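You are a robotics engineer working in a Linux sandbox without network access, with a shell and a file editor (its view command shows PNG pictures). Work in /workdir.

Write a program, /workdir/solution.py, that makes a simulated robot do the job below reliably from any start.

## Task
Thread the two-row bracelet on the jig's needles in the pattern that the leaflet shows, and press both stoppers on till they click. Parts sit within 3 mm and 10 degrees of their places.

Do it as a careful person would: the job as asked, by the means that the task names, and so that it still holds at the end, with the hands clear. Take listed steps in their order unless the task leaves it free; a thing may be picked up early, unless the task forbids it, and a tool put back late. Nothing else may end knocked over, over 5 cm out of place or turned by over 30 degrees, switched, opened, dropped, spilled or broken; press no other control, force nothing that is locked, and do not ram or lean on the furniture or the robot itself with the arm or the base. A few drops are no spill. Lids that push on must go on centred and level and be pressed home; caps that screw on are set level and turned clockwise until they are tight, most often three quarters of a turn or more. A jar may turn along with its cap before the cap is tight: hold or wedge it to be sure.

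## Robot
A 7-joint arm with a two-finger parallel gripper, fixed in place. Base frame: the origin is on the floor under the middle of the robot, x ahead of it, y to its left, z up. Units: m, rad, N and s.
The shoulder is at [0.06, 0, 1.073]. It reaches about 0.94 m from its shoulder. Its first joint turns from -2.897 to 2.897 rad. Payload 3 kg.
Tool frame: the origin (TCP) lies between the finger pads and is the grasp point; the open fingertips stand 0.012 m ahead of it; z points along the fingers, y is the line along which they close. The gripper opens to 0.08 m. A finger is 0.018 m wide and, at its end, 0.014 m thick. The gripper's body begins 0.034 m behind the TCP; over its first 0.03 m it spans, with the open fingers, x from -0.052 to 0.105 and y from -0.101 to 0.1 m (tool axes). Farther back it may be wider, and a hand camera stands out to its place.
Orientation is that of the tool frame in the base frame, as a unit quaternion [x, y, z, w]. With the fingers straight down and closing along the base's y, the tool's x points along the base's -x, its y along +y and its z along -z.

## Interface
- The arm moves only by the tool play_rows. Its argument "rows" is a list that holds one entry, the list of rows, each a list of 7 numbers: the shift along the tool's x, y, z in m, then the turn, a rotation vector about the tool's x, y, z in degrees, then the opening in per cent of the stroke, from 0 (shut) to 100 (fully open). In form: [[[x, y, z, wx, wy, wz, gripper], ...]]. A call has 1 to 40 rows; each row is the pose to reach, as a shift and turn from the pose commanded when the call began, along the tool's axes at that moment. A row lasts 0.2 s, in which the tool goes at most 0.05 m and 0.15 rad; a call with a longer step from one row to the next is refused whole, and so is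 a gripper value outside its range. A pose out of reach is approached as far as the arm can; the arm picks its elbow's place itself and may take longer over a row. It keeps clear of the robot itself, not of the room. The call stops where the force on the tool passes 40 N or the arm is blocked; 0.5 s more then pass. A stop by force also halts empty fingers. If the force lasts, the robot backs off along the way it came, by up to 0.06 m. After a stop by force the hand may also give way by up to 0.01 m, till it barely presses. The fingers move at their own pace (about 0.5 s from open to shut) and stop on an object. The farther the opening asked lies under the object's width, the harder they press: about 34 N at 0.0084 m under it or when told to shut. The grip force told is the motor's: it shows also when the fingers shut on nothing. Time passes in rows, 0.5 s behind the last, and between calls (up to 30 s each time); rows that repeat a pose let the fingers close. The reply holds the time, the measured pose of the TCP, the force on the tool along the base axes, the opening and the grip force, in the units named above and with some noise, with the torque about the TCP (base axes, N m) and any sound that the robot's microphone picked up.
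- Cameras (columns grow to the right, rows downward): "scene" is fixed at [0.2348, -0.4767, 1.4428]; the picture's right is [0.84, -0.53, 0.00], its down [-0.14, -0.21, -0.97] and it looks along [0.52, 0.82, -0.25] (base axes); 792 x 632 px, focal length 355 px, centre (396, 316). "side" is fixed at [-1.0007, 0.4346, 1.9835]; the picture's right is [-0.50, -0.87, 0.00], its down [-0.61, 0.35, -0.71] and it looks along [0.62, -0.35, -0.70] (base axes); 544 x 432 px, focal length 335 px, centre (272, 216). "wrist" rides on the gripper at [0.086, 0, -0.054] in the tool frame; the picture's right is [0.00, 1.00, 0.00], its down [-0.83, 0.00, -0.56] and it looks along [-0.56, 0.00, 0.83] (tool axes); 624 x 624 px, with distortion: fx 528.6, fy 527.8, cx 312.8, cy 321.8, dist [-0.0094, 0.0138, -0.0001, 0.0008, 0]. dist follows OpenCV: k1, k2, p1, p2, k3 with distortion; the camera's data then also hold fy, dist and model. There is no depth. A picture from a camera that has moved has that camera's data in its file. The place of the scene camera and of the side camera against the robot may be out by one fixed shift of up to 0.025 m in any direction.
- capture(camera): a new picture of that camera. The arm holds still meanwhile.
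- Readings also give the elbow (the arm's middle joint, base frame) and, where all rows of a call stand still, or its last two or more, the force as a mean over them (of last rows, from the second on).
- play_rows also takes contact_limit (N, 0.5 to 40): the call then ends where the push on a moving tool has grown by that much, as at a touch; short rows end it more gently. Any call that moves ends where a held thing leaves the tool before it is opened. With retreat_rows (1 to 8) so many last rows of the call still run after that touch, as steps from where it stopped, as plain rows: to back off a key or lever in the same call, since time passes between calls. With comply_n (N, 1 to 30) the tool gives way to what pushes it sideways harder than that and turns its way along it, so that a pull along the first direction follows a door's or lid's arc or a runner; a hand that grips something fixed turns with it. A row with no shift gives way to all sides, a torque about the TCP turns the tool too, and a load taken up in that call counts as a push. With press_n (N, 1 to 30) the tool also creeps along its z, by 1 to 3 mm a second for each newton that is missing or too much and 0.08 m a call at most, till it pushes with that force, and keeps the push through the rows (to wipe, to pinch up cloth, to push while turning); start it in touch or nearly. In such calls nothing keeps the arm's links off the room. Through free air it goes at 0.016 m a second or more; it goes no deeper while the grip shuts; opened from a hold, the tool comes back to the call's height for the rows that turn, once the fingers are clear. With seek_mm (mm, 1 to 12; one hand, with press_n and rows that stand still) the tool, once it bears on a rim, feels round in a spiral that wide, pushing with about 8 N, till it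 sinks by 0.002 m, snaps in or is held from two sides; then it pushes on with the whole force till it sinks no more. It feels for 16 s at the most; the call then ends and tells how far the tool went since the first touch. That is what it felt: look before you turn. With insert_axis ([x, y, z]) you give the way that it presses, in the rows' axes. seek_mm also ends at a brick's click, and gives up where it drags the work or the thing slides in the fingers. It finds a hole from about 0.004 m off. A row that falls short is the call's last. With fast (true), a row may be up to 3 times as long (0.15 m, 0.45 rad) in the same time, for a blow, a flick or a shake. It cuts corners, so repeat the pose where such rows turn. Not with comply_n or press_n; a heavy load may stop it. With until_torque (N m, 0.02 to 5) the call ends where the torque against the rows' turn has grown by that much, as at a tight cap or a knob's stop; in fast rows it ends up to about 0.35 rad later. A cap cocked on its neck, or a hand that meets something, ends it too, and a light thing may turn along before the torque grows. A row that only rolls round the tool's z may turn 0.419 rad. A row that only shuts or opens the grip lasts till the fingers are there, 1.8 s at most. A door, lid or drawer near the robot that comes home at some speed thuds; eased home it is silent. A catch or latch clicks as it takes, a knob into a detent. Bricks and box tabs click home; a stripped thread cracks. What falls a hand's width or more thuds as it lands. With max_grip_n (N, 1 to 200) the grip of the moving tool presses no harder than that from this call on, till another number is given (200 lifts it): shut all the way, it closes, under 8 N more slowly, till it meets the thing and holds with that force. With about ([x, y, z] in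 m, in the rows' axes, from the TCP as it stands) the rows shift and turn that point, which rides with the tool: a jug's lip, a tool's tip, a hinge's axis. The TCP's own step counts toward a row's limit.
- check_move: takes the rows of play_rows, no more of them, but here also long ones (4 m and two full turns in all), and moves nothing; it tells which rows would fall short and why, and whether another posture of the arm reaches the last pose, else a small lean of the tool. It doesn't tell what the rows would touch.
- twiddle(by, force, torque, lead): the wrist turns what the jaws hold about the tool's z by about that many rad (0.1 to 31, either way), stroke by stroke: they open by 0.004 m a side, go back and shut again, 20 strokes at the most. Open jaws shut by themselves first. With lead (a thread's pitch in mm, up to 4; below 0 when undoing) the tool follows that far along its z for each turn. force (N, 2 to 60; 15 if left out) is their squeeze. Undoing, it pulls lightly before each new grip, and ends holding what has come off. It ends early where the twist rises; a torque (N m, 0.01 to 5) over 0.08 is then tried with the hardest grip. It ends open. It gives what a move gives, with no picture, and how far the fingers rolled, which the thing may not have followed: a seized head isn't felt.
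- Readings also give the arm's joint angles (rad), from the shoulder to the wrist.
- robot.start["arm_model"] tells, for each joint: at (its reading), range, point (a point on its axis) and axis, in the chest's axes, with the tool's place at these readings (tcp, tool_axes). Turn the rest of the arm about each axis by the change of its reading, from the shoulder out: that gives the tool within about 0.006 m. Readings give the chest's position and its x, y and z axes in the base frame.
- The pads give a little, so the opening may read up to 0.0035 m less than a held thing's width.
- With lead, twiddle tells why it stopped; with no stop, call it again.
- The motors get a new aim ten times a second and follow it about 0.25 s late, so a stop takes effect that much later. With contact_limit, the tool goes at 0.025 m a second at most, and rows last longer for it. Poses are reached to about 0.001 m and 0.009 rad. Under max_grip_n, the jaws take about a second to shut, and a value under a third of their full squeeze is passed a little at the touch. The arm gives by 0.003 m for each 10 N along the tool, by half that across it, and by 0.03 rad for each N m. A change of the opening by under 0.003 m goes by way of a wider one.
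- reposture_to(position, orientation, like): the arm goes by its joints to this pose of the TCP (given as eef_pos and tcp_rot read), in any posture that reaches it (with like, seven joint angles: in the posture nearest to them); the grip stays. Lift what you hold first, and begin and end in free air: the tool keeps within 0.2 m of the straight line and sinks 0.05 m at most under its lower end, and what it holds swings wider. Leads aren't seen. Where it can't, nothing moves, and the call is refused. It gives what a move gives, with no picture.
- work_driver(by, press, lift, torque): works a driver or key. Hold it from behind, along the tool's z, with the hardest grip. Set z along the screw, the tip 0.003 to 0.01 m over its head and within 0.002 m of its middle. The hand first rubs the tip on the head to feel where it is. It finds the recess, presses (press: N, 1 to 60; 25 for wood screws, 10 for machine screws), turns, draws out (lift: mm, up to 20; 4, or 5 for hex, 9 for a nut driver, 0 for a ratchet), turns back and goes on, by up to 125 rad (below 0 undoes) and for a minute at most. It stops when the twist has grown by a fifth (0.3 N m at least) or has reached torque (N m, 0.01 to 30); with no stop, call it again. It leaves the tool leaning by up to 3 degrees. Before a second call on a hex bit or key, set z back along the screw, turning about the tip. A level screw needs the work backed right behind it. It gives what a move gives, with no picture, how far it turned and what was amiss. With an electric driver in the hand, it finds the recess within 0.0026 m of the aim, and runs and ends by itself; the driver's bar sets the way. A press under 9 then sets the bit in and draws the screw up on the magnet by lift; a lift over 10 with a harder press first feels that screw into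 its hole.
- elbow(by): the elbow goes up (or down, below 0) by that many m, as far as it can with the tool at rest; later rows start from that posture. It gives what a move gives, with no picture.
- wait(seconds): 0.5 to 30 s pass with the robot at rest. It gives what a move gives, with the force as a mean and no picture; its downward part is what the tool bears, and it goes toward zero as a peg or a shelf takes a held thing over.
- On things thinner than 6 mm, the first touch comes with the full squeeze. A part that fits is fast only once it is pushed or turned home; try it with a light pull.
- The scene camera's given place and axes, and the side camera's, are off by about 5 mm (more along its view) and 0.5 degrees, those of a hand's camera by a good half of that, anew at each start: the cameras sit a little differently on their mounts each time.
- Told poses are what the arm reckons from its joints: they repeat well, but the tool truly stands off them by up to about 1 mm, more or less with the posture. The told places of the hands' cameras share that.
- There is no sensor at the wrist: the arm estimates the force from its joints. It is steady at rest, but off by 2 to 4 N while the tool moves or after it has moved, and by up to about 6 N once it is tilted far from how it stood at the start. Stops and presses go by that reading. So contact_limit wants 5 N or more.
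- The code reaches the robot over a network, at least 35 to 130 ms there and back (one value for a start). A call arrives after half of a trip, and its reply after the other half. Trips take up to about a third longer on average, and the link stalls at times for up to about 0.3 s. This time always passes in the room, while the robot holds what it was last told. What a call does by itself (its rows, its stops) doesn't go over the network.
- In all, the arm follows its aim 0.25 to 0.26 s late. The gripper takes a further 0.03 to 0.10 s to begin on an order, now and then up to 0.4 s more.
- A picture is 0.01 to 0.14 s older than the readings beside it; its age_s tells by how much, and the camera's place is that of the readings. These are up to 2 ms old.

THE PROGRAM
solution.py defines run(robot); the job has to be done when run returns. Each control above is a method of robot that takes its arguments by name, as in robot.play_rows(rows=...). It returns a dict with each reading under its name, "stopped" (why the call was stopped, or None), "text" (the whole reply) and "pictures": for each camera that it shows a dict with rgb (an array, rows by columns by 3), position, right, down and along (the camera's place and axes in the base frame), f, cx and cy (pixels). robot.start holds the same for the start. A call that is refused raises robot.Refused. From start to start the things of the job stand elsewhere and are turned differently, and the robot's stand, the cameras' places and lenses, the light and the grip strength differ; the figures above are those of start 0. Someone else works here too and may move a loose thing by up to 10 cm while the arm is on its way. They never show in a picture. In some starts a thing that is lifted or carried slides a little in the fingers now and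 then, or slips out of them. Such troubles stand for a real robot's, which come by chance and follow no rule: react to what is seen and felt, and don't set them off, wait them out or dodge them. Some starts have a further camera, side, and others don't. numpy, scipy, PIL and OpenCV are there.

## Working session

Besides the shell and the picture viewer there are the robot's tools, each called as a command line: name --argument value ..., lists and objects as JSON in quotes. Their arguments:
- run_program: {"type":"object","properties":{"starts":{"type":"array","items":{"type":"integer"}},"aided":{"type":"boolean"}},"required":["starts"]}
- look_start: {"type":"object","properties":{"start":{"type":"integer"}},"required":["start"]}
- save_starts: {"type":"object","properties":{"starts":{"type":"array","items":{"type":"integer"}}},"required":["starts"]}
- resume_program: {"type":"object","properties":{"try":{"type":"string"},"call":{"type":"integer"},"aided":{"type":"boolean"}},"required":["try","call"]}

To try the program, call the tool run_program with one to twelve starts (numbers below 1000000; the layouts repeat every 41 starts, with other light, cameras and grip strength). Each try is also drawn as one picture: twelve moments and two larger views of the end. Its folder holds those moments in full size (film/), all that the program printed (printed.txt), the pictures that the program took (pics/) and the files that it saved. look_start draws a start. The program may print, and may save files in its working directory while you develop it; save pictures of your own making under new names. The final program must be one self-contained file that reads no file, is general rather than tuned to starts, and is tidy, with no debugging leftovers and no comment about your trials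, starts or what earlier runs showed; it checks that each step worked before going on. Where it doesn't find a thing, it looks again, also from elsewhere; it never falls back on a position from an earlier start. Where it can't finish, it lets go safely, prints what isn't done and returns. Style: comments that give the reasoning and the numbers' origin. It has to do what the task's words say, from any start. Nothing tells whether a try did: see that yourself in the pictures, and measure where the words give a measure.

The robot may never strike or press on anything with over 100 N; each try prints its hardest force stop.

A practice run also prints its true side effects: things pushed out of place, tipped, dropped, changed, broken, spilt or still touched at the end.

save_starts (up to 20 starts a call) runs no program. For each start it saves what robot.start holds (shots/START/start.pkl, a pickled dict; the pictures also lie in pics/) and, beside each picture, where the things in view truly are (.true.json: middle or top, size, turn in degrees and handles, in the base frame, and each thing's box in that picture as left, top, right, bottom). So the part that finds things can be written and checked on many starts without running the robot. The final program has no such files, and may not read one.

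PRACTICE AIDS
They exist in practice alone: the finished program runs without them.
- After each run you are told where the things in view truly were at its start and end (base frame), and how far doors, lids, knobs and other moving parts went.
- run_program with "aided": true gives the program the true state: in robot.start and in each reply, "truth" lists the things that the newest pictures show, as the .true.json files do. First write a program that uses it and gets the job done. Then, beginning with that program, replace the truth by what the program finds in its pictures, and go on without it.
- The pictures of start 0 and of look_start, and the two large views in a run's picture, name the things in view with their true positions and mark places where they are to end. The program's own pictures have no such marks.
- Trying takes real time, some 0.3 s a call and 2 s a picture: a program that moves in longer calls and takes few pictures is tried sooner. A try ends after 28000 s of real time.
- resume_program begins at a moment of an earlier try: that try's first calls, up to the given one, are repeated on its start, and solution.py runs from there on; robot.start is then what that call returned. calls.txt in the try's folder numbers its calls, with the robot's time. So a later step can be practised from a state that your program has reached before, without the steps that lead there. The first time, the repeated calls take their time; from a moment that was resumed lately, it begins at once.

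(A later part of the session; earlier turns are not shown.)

View /workdir/dev/a.png

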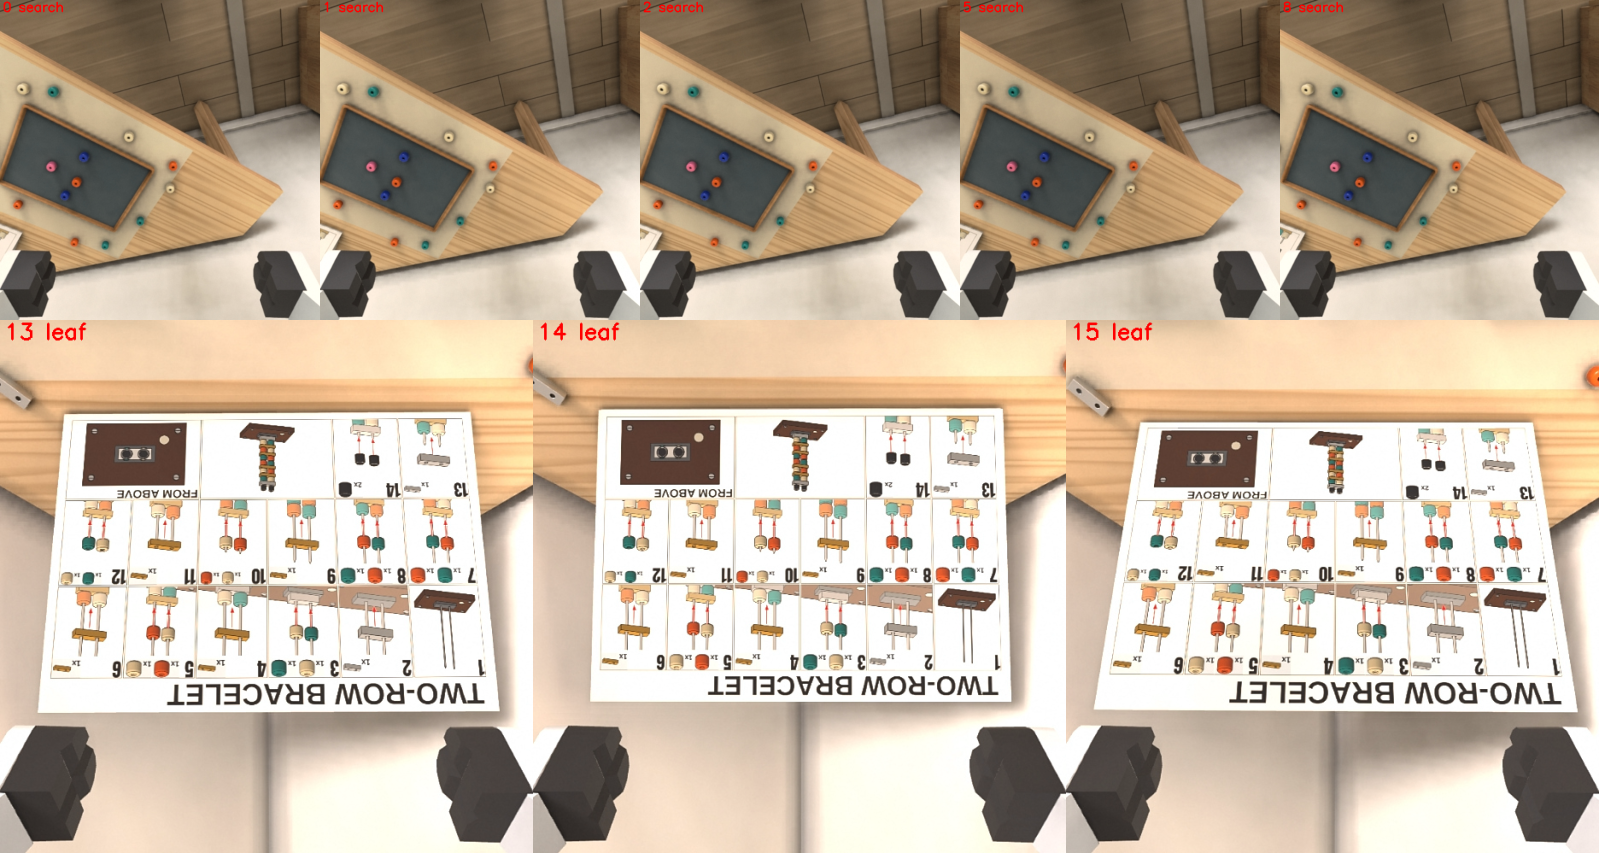

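```bash
cd /workdir; cat runs/033_start86/trace.txt | head -60; cat runs/033_start86/printed.txt | head; wc -l src/*.py
```

```text
  play 28 [ 434.7  116.5 1170. ] [425.6 397.5 105.5] [-1.6, -0.1, -1.3] 0.0799 2.9  row 5 (row 5: the arm would meet the robot's body; short by 0.008 m and 0.052 rad) None
ELBOW [0.347, -1.309, 0.986, 2.274, 1.009, 1.852, 0.538]
  play 24 [ 434.7  116.5 1170. ] [342.  422.4  58.6] [-0.7, -0.1, -1.8] 0.0799 6.5  row 8 (row 8: the arm would meet the robot's body; short by 0.015 m and 0.122 rad) None
ELBOW [-0.213, -1.517, 0.901, 2.012, 1.108, 2.243, -0.559]
  play 18 [ 434.7  116.5 1170. ] [342.1 422.8  58.5] [-0.8, 1.0, -1.7] 0.0799 8.3  row 2 (row 2: the arm would meet the robot's body; short by 0.015 m and 0.122 rad) None
  look 0 search [-0.209, -1.518, 0.899, 2.018, 1.112, 2.234, -0.565]
  play 12 [ 289.3  344.7 1170. ] [120.5 287.2  27.4] [-0.6, 0.9, -1.8] 0.0799 11.0  row 1 (row 1: the arm would meet the robot's body; short by 0.027 m and 0.035 rad) None
ELBOW [-0.209, -1.518, 0.899, 2.018, 1.112, 2.234, -0.565]
  play 12 [ 289.3  344.7 1170. ] [120.5 287.2  27.4] [-0.7, 1.1, -1.6] 0.0799 12.7  row 1 (row 1: the arm would meet the robot's body; short by 0.027 m and 0.035 rad) None
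ELBOW [-0.209, -1.518, 0.899, 2.018, 1.112, 2.234, -0.565]
  play 12 [ 289.3  344.7 1170. ] [120.5 287.2  27.4] [-0.6, 1.0, -1.5] 0.0799 14.3  row 1 (row 1: the arm would meet the robot's body; short by 0.027 m and 0.035 rad) None
  look 1 search [-0.209, -1.518, 0.899, 2.018, 1.112, 2.234, -0.565]
  play 24 [ 407.8 -190.2 1170. ] [635.1 390.1  99.8] [-0.5, 0.9, -1.3] 0.0799 17.1  row 1 (row 1: the arm would meet the robot's body; short by 0.037 m and 0.035 rad) None
ELBOW [-0.209, -1.518, 0.899, 2.018, 1.112, 2.234, -0.565]
  play 24 [ 407.8 -190.2 1170. ] [635.1 390.1  99.8] [-0.5, 1.0, -1.2] 0.0799 18.7  row 1 (row 1: the arm would meet the robot's body; short by 0.037 m and 0.035 rad) None
ELBOW [-0.209, -1.518, 0.899, 2.018, 1.112, 2.234, -0.565]
  play 24 [ 407.8 -190.2 1170. ] [635.1 390.1  99.8] [-0.1, 1.0, -1.3] 0.0799 20.5  row 1 (row 1: the arm would meet the robot's body; short by 0.037 m and 0.035 rad) None
  look 2 search [-0.209, -1.518, 0.899, 2.018, 1.112, 2.234, -0.565]
  play 28 [ 289.3 -344.7 1170. ] [779.7 272.8 120.3] [-0.7, 1.2, -1.2] 0.0799 23.2  row 1 (row 1: the arm would meet the robot's body; short by 0.037 m and 0.052 rad) None
ELBOW [-0.209, -1.517, 0.899, 2.019, 1.11, 2.234, -0.567]
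  play 28 [ 289.3 -344.7 1170. ] [779.7 272.8 120.3] [-0.8, 1.0, -1.3] 0.0799 24.8  row 1 (row 1: the arm would meet the robot's body; short by 0.037 m and 0.052 rad) None
ELBOW [-0.209, -1.517, 0.899, 2.019, 1.11, 2.234, -0.567]
  play 28 [ 289.3 -344.7 1170. ] [779.7 272.8 120.3] [-0.6, 1.1, -1.3] 0.0799 26.4  row 1 (row 1: the arm would meet the robot's body; short by 0.037 m and 0.052 rad) None
  look 3 search [-0.209, -1.517, 0.899, 2.019, 1.11, 2.234, -0.567]
  play 20 [ 450.    0. 1170.] [452.9 434.9  74.3] [-0.5, 0.8, -1.3] 0.0799 29.1  row 1 (row 1: the arm would meet the robot's body; short by 0.035 m and 0.017 rad) None
ELBOW [-0.209, -1.517, 0.899, 2.019, 1.11, 2.234, -0.567]
  play 20 [ 450.    0. 1170.] [452.9 434.9  74.3] [-0.3, 0.9, -1.3] 0.0799 30.8  row 1 (row 1: the arm would meet the robot's body; short by 0.035 m and 0.017 rad) None
ELBOW [-0.209, -1.517, 0.899, 2.019, 1.11, 2.234, -0.567]
  play 20 [ 450.    0. 1170.] [452.9 434.9  74.3] [-0.5, 0.9, -1.5] 0.0799 32.4  row 1 (row 1: the arm would meet the robot's body; short by 0.035 m and 0.017 rad) None
  look 4 search [-0.209, -1.517, 0.899, 2.019, 1.11, 2.234, -0.567]
  play 12 [ 368.6  258.1 1170. ] [204.3 361.3  39.4] [-0.5, 0.9, -1.5] 0.0799 35.2  row 1 (row 1: the arm would meet the robot's body; short by 0.037 m and 0.017 rad) None
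ELBOW [-0.209, -1.517, 0.899, 2.019, 1.11, 2.234, -0.567]
  play 12 [ 368.6  258.1 1170. ] [204.3 361.3  39.4] [-0.5, 0.8, -1.6] 0.0799 36.8  row 1 (row 1: the arm would meet the robot's body; short by 0.036 m and 0.017 rad) None
ELBOW [-0.209, -1.517, 0.899, 2.019, 1.11, 2.234, -0.567]
  play 12 [ 368.6  258.1 1170. ] [204.3 361.3  39.4] [-0.3, 0.7, -1.6] 0.0799 38.4  row 1 (row 1: the arm would meet the robot's body; short by 0.036 m and 0.017 rad) None
  look 5 search [-0.209, -1.517, 0.899, 2.019, 1.11, 2.234, -0.567]
  play 8 [ 153.9  422.9 1170. ] [ 42.4 157.   16.7] [-0.3, 0.6, -1.9] 0.0799 41.1  row 1 (row 1: the arm would meet the robot's body; short by 0.022 m and 0.105 rad) None
ELBOW [-0.209, -1.517, 0.899, 2.019, 1.11, 2.234, -0.567]
  play 8 [ 153.9  422.9 1170. ] [ 42.4 157.   16.7] [-0.5, 0.7, -2.0] 0.0799 42.7  row 1 (row 1: the arm would meet the robot's body; short by 0.022 m and 0.105 rad) None
ELBOW [-0.209, -1.517, 0.899, 2.019, 1.11, 2.234, -0.567]
  play 8 [ 153.9  422.9 1170. ] [ 42.4 157.   16.7] [-0.6, 0.5, -2.1] 0.0799 44.4  row 1 (row 1: the arm would meet the robot's body; short by 0.022 m and 0.105 rad) None
  look 6 search [-0.209, -1.517, 0.899, 2.019, 1.11, 2.234, -0.567]
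  play 16 [ 386.4  103.5 1170. ] [294.6 421.6  10.6] [-0.8, 0.8, -1.6] 0.0799 47.0  row 1 (row 1: the arm would meet the robot's body; short by 0.034 m and 0.035 rad) None
ELBOW [-0.211, -1.517, 0.899, 2.021, 1.108, 2.232, -0.571]
  play 16 [ 386.4  103.5 1170. ] [294.6 421.6  10.6] [-0.8, 0.8, -1.6] 0.0799 48.7  row 1 (row 1: the arm would meet the robot's body; short by 0.034 m and 0.035 rad) None
ELBOW [-0.211, -1.517, 0.899, 2.021, 1.108, 2.232, -0.571]
  play 16 [ 386.4  103.5 1170. ] [294.6 421.6  10.6] [-0.8, 1.0, -1.5] 0.0799 50.4  row 1 (row 1: the arm would meet the robot's body; short by 0.034 m and 0.035 rad) None
  look 7 search [-0.211, -1.517, 0.899, 2.021, 1.108, 2.232, -0.571]
  play 9 [ 257.1  306.4 1170. ] [ 70.8 280.5   9.7] [-1.2, 0.7, -1.8] 0.0799 53.1  row 1 (row 1: the arm would meet the robot's body; short by 0.023 m and 0.035 rad) None
ELBOW [-0.211, -1.513, 0.897, 2.026, 1.1, 2.229, -0.581]
  play 9 [ 257.1  306.4 1170. ] [ 70.9 280.8   9.8] [-1.0, 0.7, -1.5] 0.0799 54.8  row 1 (row 1: the arm would meet the robot's body; short by 0.023 m and 0.052 rad) None
ELBOW [-0.211, -1.513, 0.897, 2.026, 1.1, 2.229, -0.581]
  play 9 [ 257.1  306.4 1170. ] [ 70.9 280.8   9.8] [-0.7, 0.7, -1.6] 0.0799 56.4  row 1 (row 1: the arm would meet the robot's body; short by 0.023 m and 0.052 rad) None
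  look 8 search [-0.211, -1.513, 0.897, 2.026, 1.1, 2.229, -0.581]
  play 21 [ 362.5 -169.  1170. ] [586.  390.6   9.8] [-0.9, 0.6, -1.7] 0.0799 59.1  row 1 (row 1: the arm would meet the robot's body; short by 0.035 m and 0.035 rad) None
ELBOW [-0.211, -1.513, 0.897, 2.026, 1.1, 2.229, -0.581]
  play 21 [ 362.5 -169.  1170. ] [586.  390.6   9.8] [-1.0, 0.7, -1.7] 0.0799 60.8  row 1 (row 1: the arm would meet the robot's body; short by 0.035 m and 0.035 rad) None
ELBOW [-0.211, -1.513, 0.897, 2.026, 1.1, 2.229, -0.581]
  play 21 [ 362.5 -169.  1170. ] [586.  390.6   9.8] [-0.8, 0.7, -1.9] 0.0799 62.4  row 1 (row 1: the arm would meet the robot's body; short by 0.035 m and 0.035 rad) None
  look 9 search [-0.211, -1.513, 0.897, 2.026, 1.1, 2.229, -0.581]
Not done: the leaflet's steps from number 2 on, because the jig was not found
  285 src/a_base.py
  166 src/b_see.py
  190 src/c_room.py
   37 src/d_leaf.py
  100 src/e_find.py
  244 src/f_plan.py
  103 src/g_arm.py
  475 src/h_job.py
 1600 total
```

```bash
cd /workdir; cat src/g_arm.py; cat src/a_base.py
```

```text
# ---------------------------------------------------------------------------------------------------------------------
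# Moving

class Arm:
    """The robot in terms of poses in the base frame. Rows count from the pose last commanded, so that pose is kept
    in `aim`. `jaw` is the opening that the next rows ask for, and `clicks` counts the snaps heard."""

    def __init__(self, robot):
        self.robot, self.reply = robot, robot.start
        self.fix, self.mounts, self.mount = np.eye(4), [], None
        self.aim, self.jaw, self.clicks = self.measured(), STROKE, 0

    @property
    def opening(self):
        return self.reply["opening"]

    @property
    def joints(self):
        return self.reply["joint angles"]

    def measured(self):
        return pose(self.reply["eef_pos"], Rotation.from_quat(self.reply["tcp_rot"]).as_matrix())

    def look(self, margin=10):
        """A wrist view, with the fingers and `margin` pixels round them masked, and the tool's pose as `view.tool`.
        That pose is reckoned back from the camera's, which is told more finely than the tool's."""
        self.reply = self.robot.wait(seconds=0.5)  # a picture is up to 0.14 s older than its pose, so be at rest
        got = self.robot.capture(camera="wrist")
        view = View(got["pictures"]["wrist"], self.fix)
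        if len(self.mounts) < 20:
            self.mounts.append(inverse(self.measured()) @ view.told)
            mounts = np.array(self.mounts)
            self.mount = pose(mounts[:, :3, 3].mean(0), Rotation.from_matrix(mounts[:, :3, :3]).mean().as_matrix())
        self.aim = view.tool = view.told @ inverse(self.mount)
        for solid in box_corners(fingers(self.opening)):
            view.cover(apply(view.tool, solid), margin)
        trace("  look", len(LOG), tagof(), self.joints)  # DEV
        LOG.append((tagof(), {**self.reply, **got, "fix": self.fix, "aim": self.aim}))  # DEV
        return view

    def play(self, poses, **options):
        """One call with a row for each pose; tells whether it ran to its end."""
        rows = []
        for target in poses:
            step = inverse(self.aim) @ target
            spin = Rotation.from_matrix(step[:3, :3]).as_rotvec(degrees=True)
            rows.append([*map(float, step[:3, 3]), *map(float, spin), float(100 * self.jaw / STROKE)])
        self.reply = self.robot.play_rows(rows=[rows], **options)
        self.clicks += "snap" in str(self.reply.get("heard"))
        off = inverse(poses[-1]) @ self.measured()  # DEV
        trace("  play", len(rows), (poses[-1][:3, 3] * 1e3).round(1), (off[:3, 3] * 1e3).round(1), self.reply["ft_force"], self.reply["opening"], self.reply["clock"], self.reply.get("heard", ""), self.reply.get("out of reach, approached as far as the arm can", ""), self.reply["stopped"])  # DEV
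        done = not self.reply["stopped"] and "out of reach" not in self.reply["text"]
        self.aim = poses[-1] if done else self.measured()
        return done

    def grip(self, jaw):
        self.jaw = min(jaw, STROKE)
        self.play([self.aim])
        return self.opening

    def move(self, *targets, stride=0.04, **options):
        """Goes through the targets in straight lines; tells whether it arrived. Where a row falls short, the elbow
        is raised, which gives the joints room again, and the rest of the way is tried twice more."""
        path, retries = [], 2
        for target in targets:
            path += between(path[-1] if path else self.aim, target, stride)
        while path:
            # A call takes 40 rows, and their rotation vectors have to stay under half a turn.
            turns = Rotation.from_matrix([self.aim[:3, :3].T @ p[:3, :3] for p in path[:40]]).magnitude()
            count = int(np.argmax(turns > 2.9)) if (turns > 2.9).any() else len(turns)
            if self.play(path[:count], **options):
                path = path[count:]
                lagging = np.linalg.norm(self.measured()[:3, 3] - self.aim[:3, 3]) > 2 * MM
                if lagging and not options and not self.play([self.aim] * 3):
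                    return False
            elif self.reply["stopped"] or not retries:
                return False
            else:
                retries -= 1
                self.raise_elbow()
                reached = np.argmin([np.linalg.norm((p - self.aim) * [0.1, 0.1, 0.1, 1]) for p in path[:count]])
                path = between(self.aim, path[reached], stride) + path[reached + 1:]
        return True

    def raise_elbow(self):
        self.reply = self.robot.elbow(by=0.2)
        trace("ELBOW", self.joints)  # DEV
        self.aim = self.measured()

    def untwist(self, target):
        """Goes to a pose in free air by the joints, with the arm in its upright plane and every joint mid-range."""
        self.raise_elbow()
        plain = [float(np.radians(heading(target[:3, 3] - SHOULDER))), 0.1, 0.0, 1.9, 0.0, 1.5, 0.0]
        try:
            self.reply = self.robot.reposture_to(position=target[:3, 3].tolist(), like=plain,
                                                 orientation=Rotation.from_matrix(target[:3, :3]).as_quat().tolist())
        except self.robot.Refused:  # nothing has moved, and the work can go on in the posture as it is
            trace("REFUSED reposture")  # DEV
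            return
        trace("REPOSTURE", self.joints)  # DEV
        self.aim = self.measured()
"""Threads the two-row bracelet that the leaflet shows on the jig's needles and presses both stoppers home.

All seeing is done with the wrist camera: the holes leave under a millimetre of play, and the fixed cameras are known
to 25 mm only. The program finds the jig, calibrates the camera on it, reads the leaflet and maps the parts. Then each
part is looked at from close by, gripped, measured in the fingers, slid on its needle and checked on the stack.

Lengths are in metres and angles in degrees unless noted. A pose is a 4 x 4 matrix, by default in the base frame.
The jig frame stands on the table under the middle of the plate, with x toward the leaflet and y toward the left row.
Sizes and colours of the jig, parts, trays and leaflet are measured from camera pictures of them.
"""
from functools import cached_property

import cv2
import numpy as np
from scipy import ndimage
from scipy.optimize import least_squares
from scipy.spatial.transform import Rotation

MM = 1e-3
UP = np.array([0.0, 0.0, 1.0])

# From the robot's description.
SHOULDER = np.array([0.06, 0.0, 1.073])
STROKE = 80 * MM
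TIP_HALF, TIP_AHEAD = 9 * MM, 12 * MM  # half a finger's width; how far its end stands ahead of the TCP

TABLE_GUESS = 0.74  # sets the scale of the first search only; the fit of the jig gives the true height
PLATE = np.array([80, 120, 14]) * MM
BLOCK = np.array([22, 48, 6]) * MM
# The plate's four screw heads, and the white dot that tells its left from its right.
MARKS = np.array([[-30, 50, 15.4], [-30, -50, 15.4], [30, 50, 15.4], [30, -50, 15.4], [-18, 34, 14.3]]) * MM
MARK_RADII = np.array([4, 4, 4, 4, 6]) * MM
PITCH = 20 * MM  # between the needles, and between a bar's holes
NEEDLE_TIP, STACK_FOOT, STACK_TOP = 171 * MM, 20 * MM, 161 * MM  # heights; the stoppers sit on STACK_TOP


# ---------------------------------------------------------------------------------------------------------------------
# Poses

def turn(axis, degrees):
    return Rotation.from_euler(axis, degrees, degrees=True).as_matrix()


def pose(position=(0, 0, 0), rotation=np.eye(3)):
    out = np.eye(4)
    out[:3, :3], out[:3, 3] = rotation, position
    return out


def inverse(frame):
    return pose(-frame[:3, :3].T @ frame[:3, 3], frame[:3, :3].T)


def apply(frame, points):
    return np.asarray(points) @ frame[:3, :3].T + frame[:3, 3]


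def shifted(frame, shift):
    return pose(frame[:3, 3] + shift, frame[:3, :3])


def raised(frame, height):
    return shifted(frame, height * UP)


def hand(yaw, pitch=0.0):
    """The tool's rotation with the fingers down. It leans only about the closing line, so both tips stay level."""
    return turn("z", yaw) @ turn("y", 180 + pitch)


def level_axes(tool):
    """Axes along the pads, along the closing line and up."""
    return np.c_[np.cross(tool[:3, 1], UP), tool[:3, 1], UP]


def heading(vector):
    return np.degrees(np.arctan2(vector[1], vector[0]))


def wrap(degrees, period=360):
    return (degrees + period / 2) % period - period / 2


def split_yaw(frame):
    """A tool pose's yaw and its remaining lean. The yaw is counted about the middle of the last joint's range, which
    lies 45 degrees from the arm's plane, so that a turn from one yaw to another never crosses that joint's end."""
    quat = Rotation.from_matrix(frame[:3, :3] @ hand(0).T).as_quat()
    middle = heading(frame[:3, 3]) + 45
    yaw = middle + wrap(2 * np.degrees(np.arctan2(quat[2], quat[3])) - middle)
    return yaw, Rotation.from_matrix(hand(yaw).T @ frame[:3, :3]).as_rotvec()


def between(start, end, stride):
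    """Poses along a straight line, at most `stride` and 0.125 rad apart (a row may turn 0.15 rad)."""
    (yaw0, lean0), (yaw1, lean1) = split_yaw(start), split_yaw(end)
    angle = np.hypot(np.radians(yaw1 - yaw0), np.linalg.norm(lean1 - lean0))
    count = int(max(1, np.ceil(np.linalg.norm(end[:3, 3] - start[:3, 3]) / stride), np.ceil(angle / 0.125)))
    return [pose(start[:3, 3] + t * (end[:3, 3] - start[:3, 3]),
                 hand(yaw0 + t * (yaw1 - yaw0)) @ Rotation.from_rotvec(lean0 + t * (lean1 - lean0)).as_matrix())
            for t in np.arange(1, count + 1) / count]


# ---------------------------------------------------------------------------------------------------------------------
# Pictures

def edge_field(rgb, blur, floor):
    """Per pixel, the edge direction as cosine and sine of twice its angle (so either side may be the brighter one),
    and the edge's strength. Gradients are taken relative to the local brightness, which cancels light and colour
    cast; those under `floor` count as grain and fade out."""
    smooth, level = cv2.GaussianBlur(rgb, (0, 0), blur), 8 * (cv2.GaussianBlur(rgb, (0, 0), 6) + 12)
    du, dv = cv2.Sobel(smooth, -1, 1, 0) / level, cv2.Sobel(smooth, -1, 0, 1) / level
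    uu, vv, uv = (du * du).sum(-1), (dv * dv).sum(-1), (du * dv).sum(-1)
    power = uu + vv + floor ** 2
    return np.dstack([(uu - vv) / power, 2 * uv / power, (power / floor ** 2) ** 0.25])


def colour_gaps(rgb, white, palette):
    """How far a colour is from each of a palette's, which are shares of the red, green and blue of `white`, a pale
    surface in the same light. Brightness counts little, since shadows change it and leave the hue. An over-exposed
    channel may truly be higher than it reads."""
    gaps = {}
    for kind, shares in palette.items():
        excess = np.log((rgb + 4) / (white + 4) / shares)
        excess[rgb > 245] = excess.max()
        gaps[kind] = np.linalg.norm([*np.diff(excess), 0.3 * excess.mean()])
    return gaps


def nearest(gaps, among=None):
    return min(among or gaps, key=gaps.get)


class View:
    """A picture with its camera model and a mask of the pixels that nothing known covers.
    `fix` is how the camera truly sits against its told pose."""

    def __init__(self, picture, fix):
        self.rgb = np.asarray(picture["rgb"], np.float32)
        axes = np.array([picture["right"], picture["down"], picture["along"]], float).T
        self.told = pose(picture["position"], Rotation.from_matrix(axes).as_matrix())
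        self.frame = self.told @ fix
        self.lens = np.array([[picture["f"], 0, picture["cx"]],
                              [0, picture.get("fy", picture["f"]), picture["cy"]], [0, 0, 1.0]])
        self.dist = np.array(picture.get("dist", np.zeros(5)), float)
        self.open = np.pad(np.ones(np.subtract(self.rgb.shape[:2], 4), np.float32), 2)

    @cached_property
    def edges(self):
        return edge_field(self.rgb, 1.1, 0.03)

    def cover(self, points, margin):
        """Masks the convex body with these corners, and `margin` pixels round it."""
        local = apply(inverse(self.frame), points)
        if (local[:, 2] > 0.01).any():
            hull = cv2.convexHull(self.pixels(local).astype(np.int32))
            cv2.fillConvexPoly(self.open, hull, 0)
            cv2.polylines(self.open, [hull], True, 0, 2 * margin + 1)

    def free(self, pixels):
        return self.sample(pixels.reshape(-1, *pixels.shape[-2:]), self.open).reshape(pixels.shape[:-1])

    def pixels(self, local):
        """OpenCV's lens model, for points in the camera's frame. Points far outside the picture are clipped."""
        depth = np.maximum(local[..., 2], 1e-3)
        x, y = np.clip(local[..., 0] / depth, -1.5, 1.5), np.clip(local[..., 1] / depth, -1.5, 1.5)
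        k1, k2, p1, p2, k3 = self.dist
        r2 = x * x + y * y
        gain = 1 + r2 * (k1 + r2 * (k2 + r2 * k3))
        u = x * gain + 2 * p1 * x * y + p2 * (r2 + 2 * x * x)
        v = y * gain + p1 * (r2 + 2 * y * y) + 2 * p2 * x * y
        return np.stack([u * self.lens[0, 0] + self.lens[0, 2], v * self.lens[1, 1] + self.lens[1, 2]], -1)

    def project(self, points):
        return self.pixels(apply(inverse(self.frame), points))

    def on_level(self, pixel, height):
        """Where a pixel's ray meets the level plane at this height."""
        flat = cv2.undistortPoints(np.asarray(pixel, float).reshape(1, 1, 2), self.lens, self.dist)
        ray, eye = self.frame[:3, :3] @ np.r_[flat.ravel(), 1], self.frame[:3, 3]
        return eye + ray * (height - eye[2]) / ray[2]

    def sample(self, pixels, image=None):
        image = self.rgb if image is None else image
        grid = np.asarray(pixels, np.float32)
        return cv2.remap(image, grid[..., 0], grid[..., 1], cv2.INTER_LINEAR, borderMode=cv2.BORDER_REPLICATE)

    def flatten(self, frame, xs, ys):
        """The xy plane of `frame` without perspective (rows along xs), and which of its points are in the picture."""
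        grid = np.stack([*np.meshgrid(xs, ys, indexing="ij"), np.zeros((len(xs), len(ys)))], -1)
        pixels = self.project(apply(frame, grid))
        return self.sample(pixels), ((pixels >= 0) & (pixels <= np.subtract(self.rgb.shape[1::-1], 1))).all(-1)


# ---------------------------------------------------------------------------------------------------------------------
# The jig

def jig_template(yaw, step):
    """The jig from above: pale mat, brown plate, grey block and bright marks."""
    ticks = np.arange(-78 * MM, 78.1 * MM, step / 2)
    grid = np.stack([*np.meshgrid(ticks, ticks, indexing="ij")], -1) @ turn("z", yaw)[:2, :2]
    image = np.full(grid.shape[:2] + (3,), (185, 175, 150), np.float32)
    image[(abs(grid) < PLATE[:2] / 2).all(-1)] = (85, 55, 42)
    image[(abs(grid) < BLOCK[:2] / 2).all(-1)] = (95, 98, 105)
    for mark, radius in zip(MARKS, MARK_RADII):
        image[np.linalg.norm(grid - mark[:2], axis=-1) < radius] = (190, 188, 180)
    return cv2.GaussianBlur(image, (0, 0), 1.5)[::2, ::2]


def tones(rgb):
    """Brightness and redness as logarithms, so that the light only adds a constant, which correlation ignores."""
    log = np.log(rgb + 8)
    return np.dstack([log.mean(-1), 3 * (log[..., 0] - log[..., 1])]).astype(np.float32)


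def mark_pixels(view, jig):
    """The pixel of each mark's middle, sought within 6 mm of where `jig` puts it; NaN where it does not show."""
    found = np.full((len(MARKS), 2), np.nan)
    step = 0.25 * MM
    ticks = np.arange(-11 * MM, 11.1 * MM, step)
    distance = np.hypot(*np.meshgrid(ticks, ticks))
    for index, (mark, radius) in enumerate(zip(MARKS, MARK_RADII)):
        patch, seen = view.flatten(jig @ pose(mark), ticks, ticks)
        blue = patch[..., 2]  # the brown plate is darkest in blue
        ground = np.percentile(blue, 30)
        disc, ring = distance < radius, (distance >= radius) & (distance < radius + 2 * MM)
        kernel = (disc / disc.sum() - ring / ring.sum()).astype(np.float32)
        score = cv2.filter2D(np.minimum(blue / ground, 2.2), -1, kernel, borderType=cv2.BORDER_REPLICATE)
        score[distance > 6 * MM] = 0
        row, column = np.unravel_index(score.argmax(), score.shape)
        near = np.hypot(*np.meshgrid(ticks - ticks[column], ticks - ticks[row])) < radius + 1.5 * MM
        if score.max() < 0.5 or not seen[near].all():
            continue
        # The hull of the bright pixels closes a screw's slot; its area has to be about that of the mark.
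        level = (ground + np.percentile(blue[near], 80)) / 2
        moments = cv2.moments(cv2.convexHull(cv2.findNonZero(((blue > level) & near).astype(np.uint8))))
        if 0.6 < moments["m00"] * step ** 2 / (np.pi * radius ** 2) < 1.5:
            centre = ticks[0] + np.array([moments["m01"], moments["m10"]]) / moments["m00"] * step
            found[index] = view.project(apply(jig, mark + [*centre, 0]))
    return found


def fit_jig(sightings, jig, with_camera):
    """Fits the level jig, and if asked the camera's seat, to marks seen in several views.
    Returns the jig, the camera's fix and the remaining error in pixels."""
    def unpack(x):
        fix = pose(x[4:7], Rotation.from_rotvec(x[7:]).as_matrix()) if with_camera else None
        return jig @ pose(x[:3], turn("z", np.degrees(x[3]))), fix

    def misses(x):
        frame, fix = unpack(x)
        out = []
        for view, marks in sightings:
            camera = view.told @ fix if with_camera else view.frame
            out.append((view.pixels(apply(inverse(camera) @ frame, MARKS)) - marks)[~np.isnan(marks)])
        # The seat is told to within about 4 mm and 0.008 rad; that is weighed against 0.4 px for a mark.
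        return np.concatenate(out + [0.4 * x[4:7] / (4 * MM), 0.4 * x[7:] / 0.008])

    fit = least_squares(misses, np.zeros(10 if with_camera else 4), x_scale=MM, loss="soft_l1", f_scale=0.7)
    return *unpack(fit.x), float(np.sqrt(np.mean(fit.fun ** 2)))


def spot_jig(view):
    """The jig's pose if it is in this view. The template proposes places, and the marks have to confirm one."""
    step = 2 * MM
    middle = view.on_level([312, 260], TABLE_GUESS)  # the middle of what the fingers leave of the picture
    ticks = np.arange(-0.4, 0.4, step)
    flat, seen = view.flatten(pose([*middle[:2], TABLE_GUESS + PLATE[2]]), ticks, ticks)
    image = tones(cv2.GaussianBlur(flat, (0, 0), 0.7))
    half = 39  # of the template's width, in steps
    whole = cv2.erode(seen.astype(np.uint8), np.ones((61, 61), np.uint8))[half:-half, half:-half]
    yaws = np.arange(0, 360, 5)
    scores = np.array([cv2.matchTemplate(image, tones(jig_template(yaw, step)), cv2.TM_CCOEFF_NORMED) * whole
                       for yaw in yaws])
    top = scores.max(0)
    peaks = np.argwhere((top == ndimage.maximum_filter(top, 25)) & (top > 0.55))
    for row, column in sorted(peaks, key=lambda peak: -top[tuple(peak)])[:4]:
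        place = [middle[0] + ticks[row + half], middle[1] + ticks[column + half], TABLE_GUESS]
        for yaw in yaws[scores[:, row, column].argmax()] + np.array([0, 180]):  # only the dot tells these apart
            jig = pose(place, turn("z", yaw))
            marks = mark_pixels(view, jig)
            if np.isfinite(marks[4, 0]) and np.isfinite(marks[:, 0]).sum() >= 4:
                jig, _, miss = fit_jig([(view, marks)], jig, False)
                if miss < 1.5:
                    return jig
    return None
```

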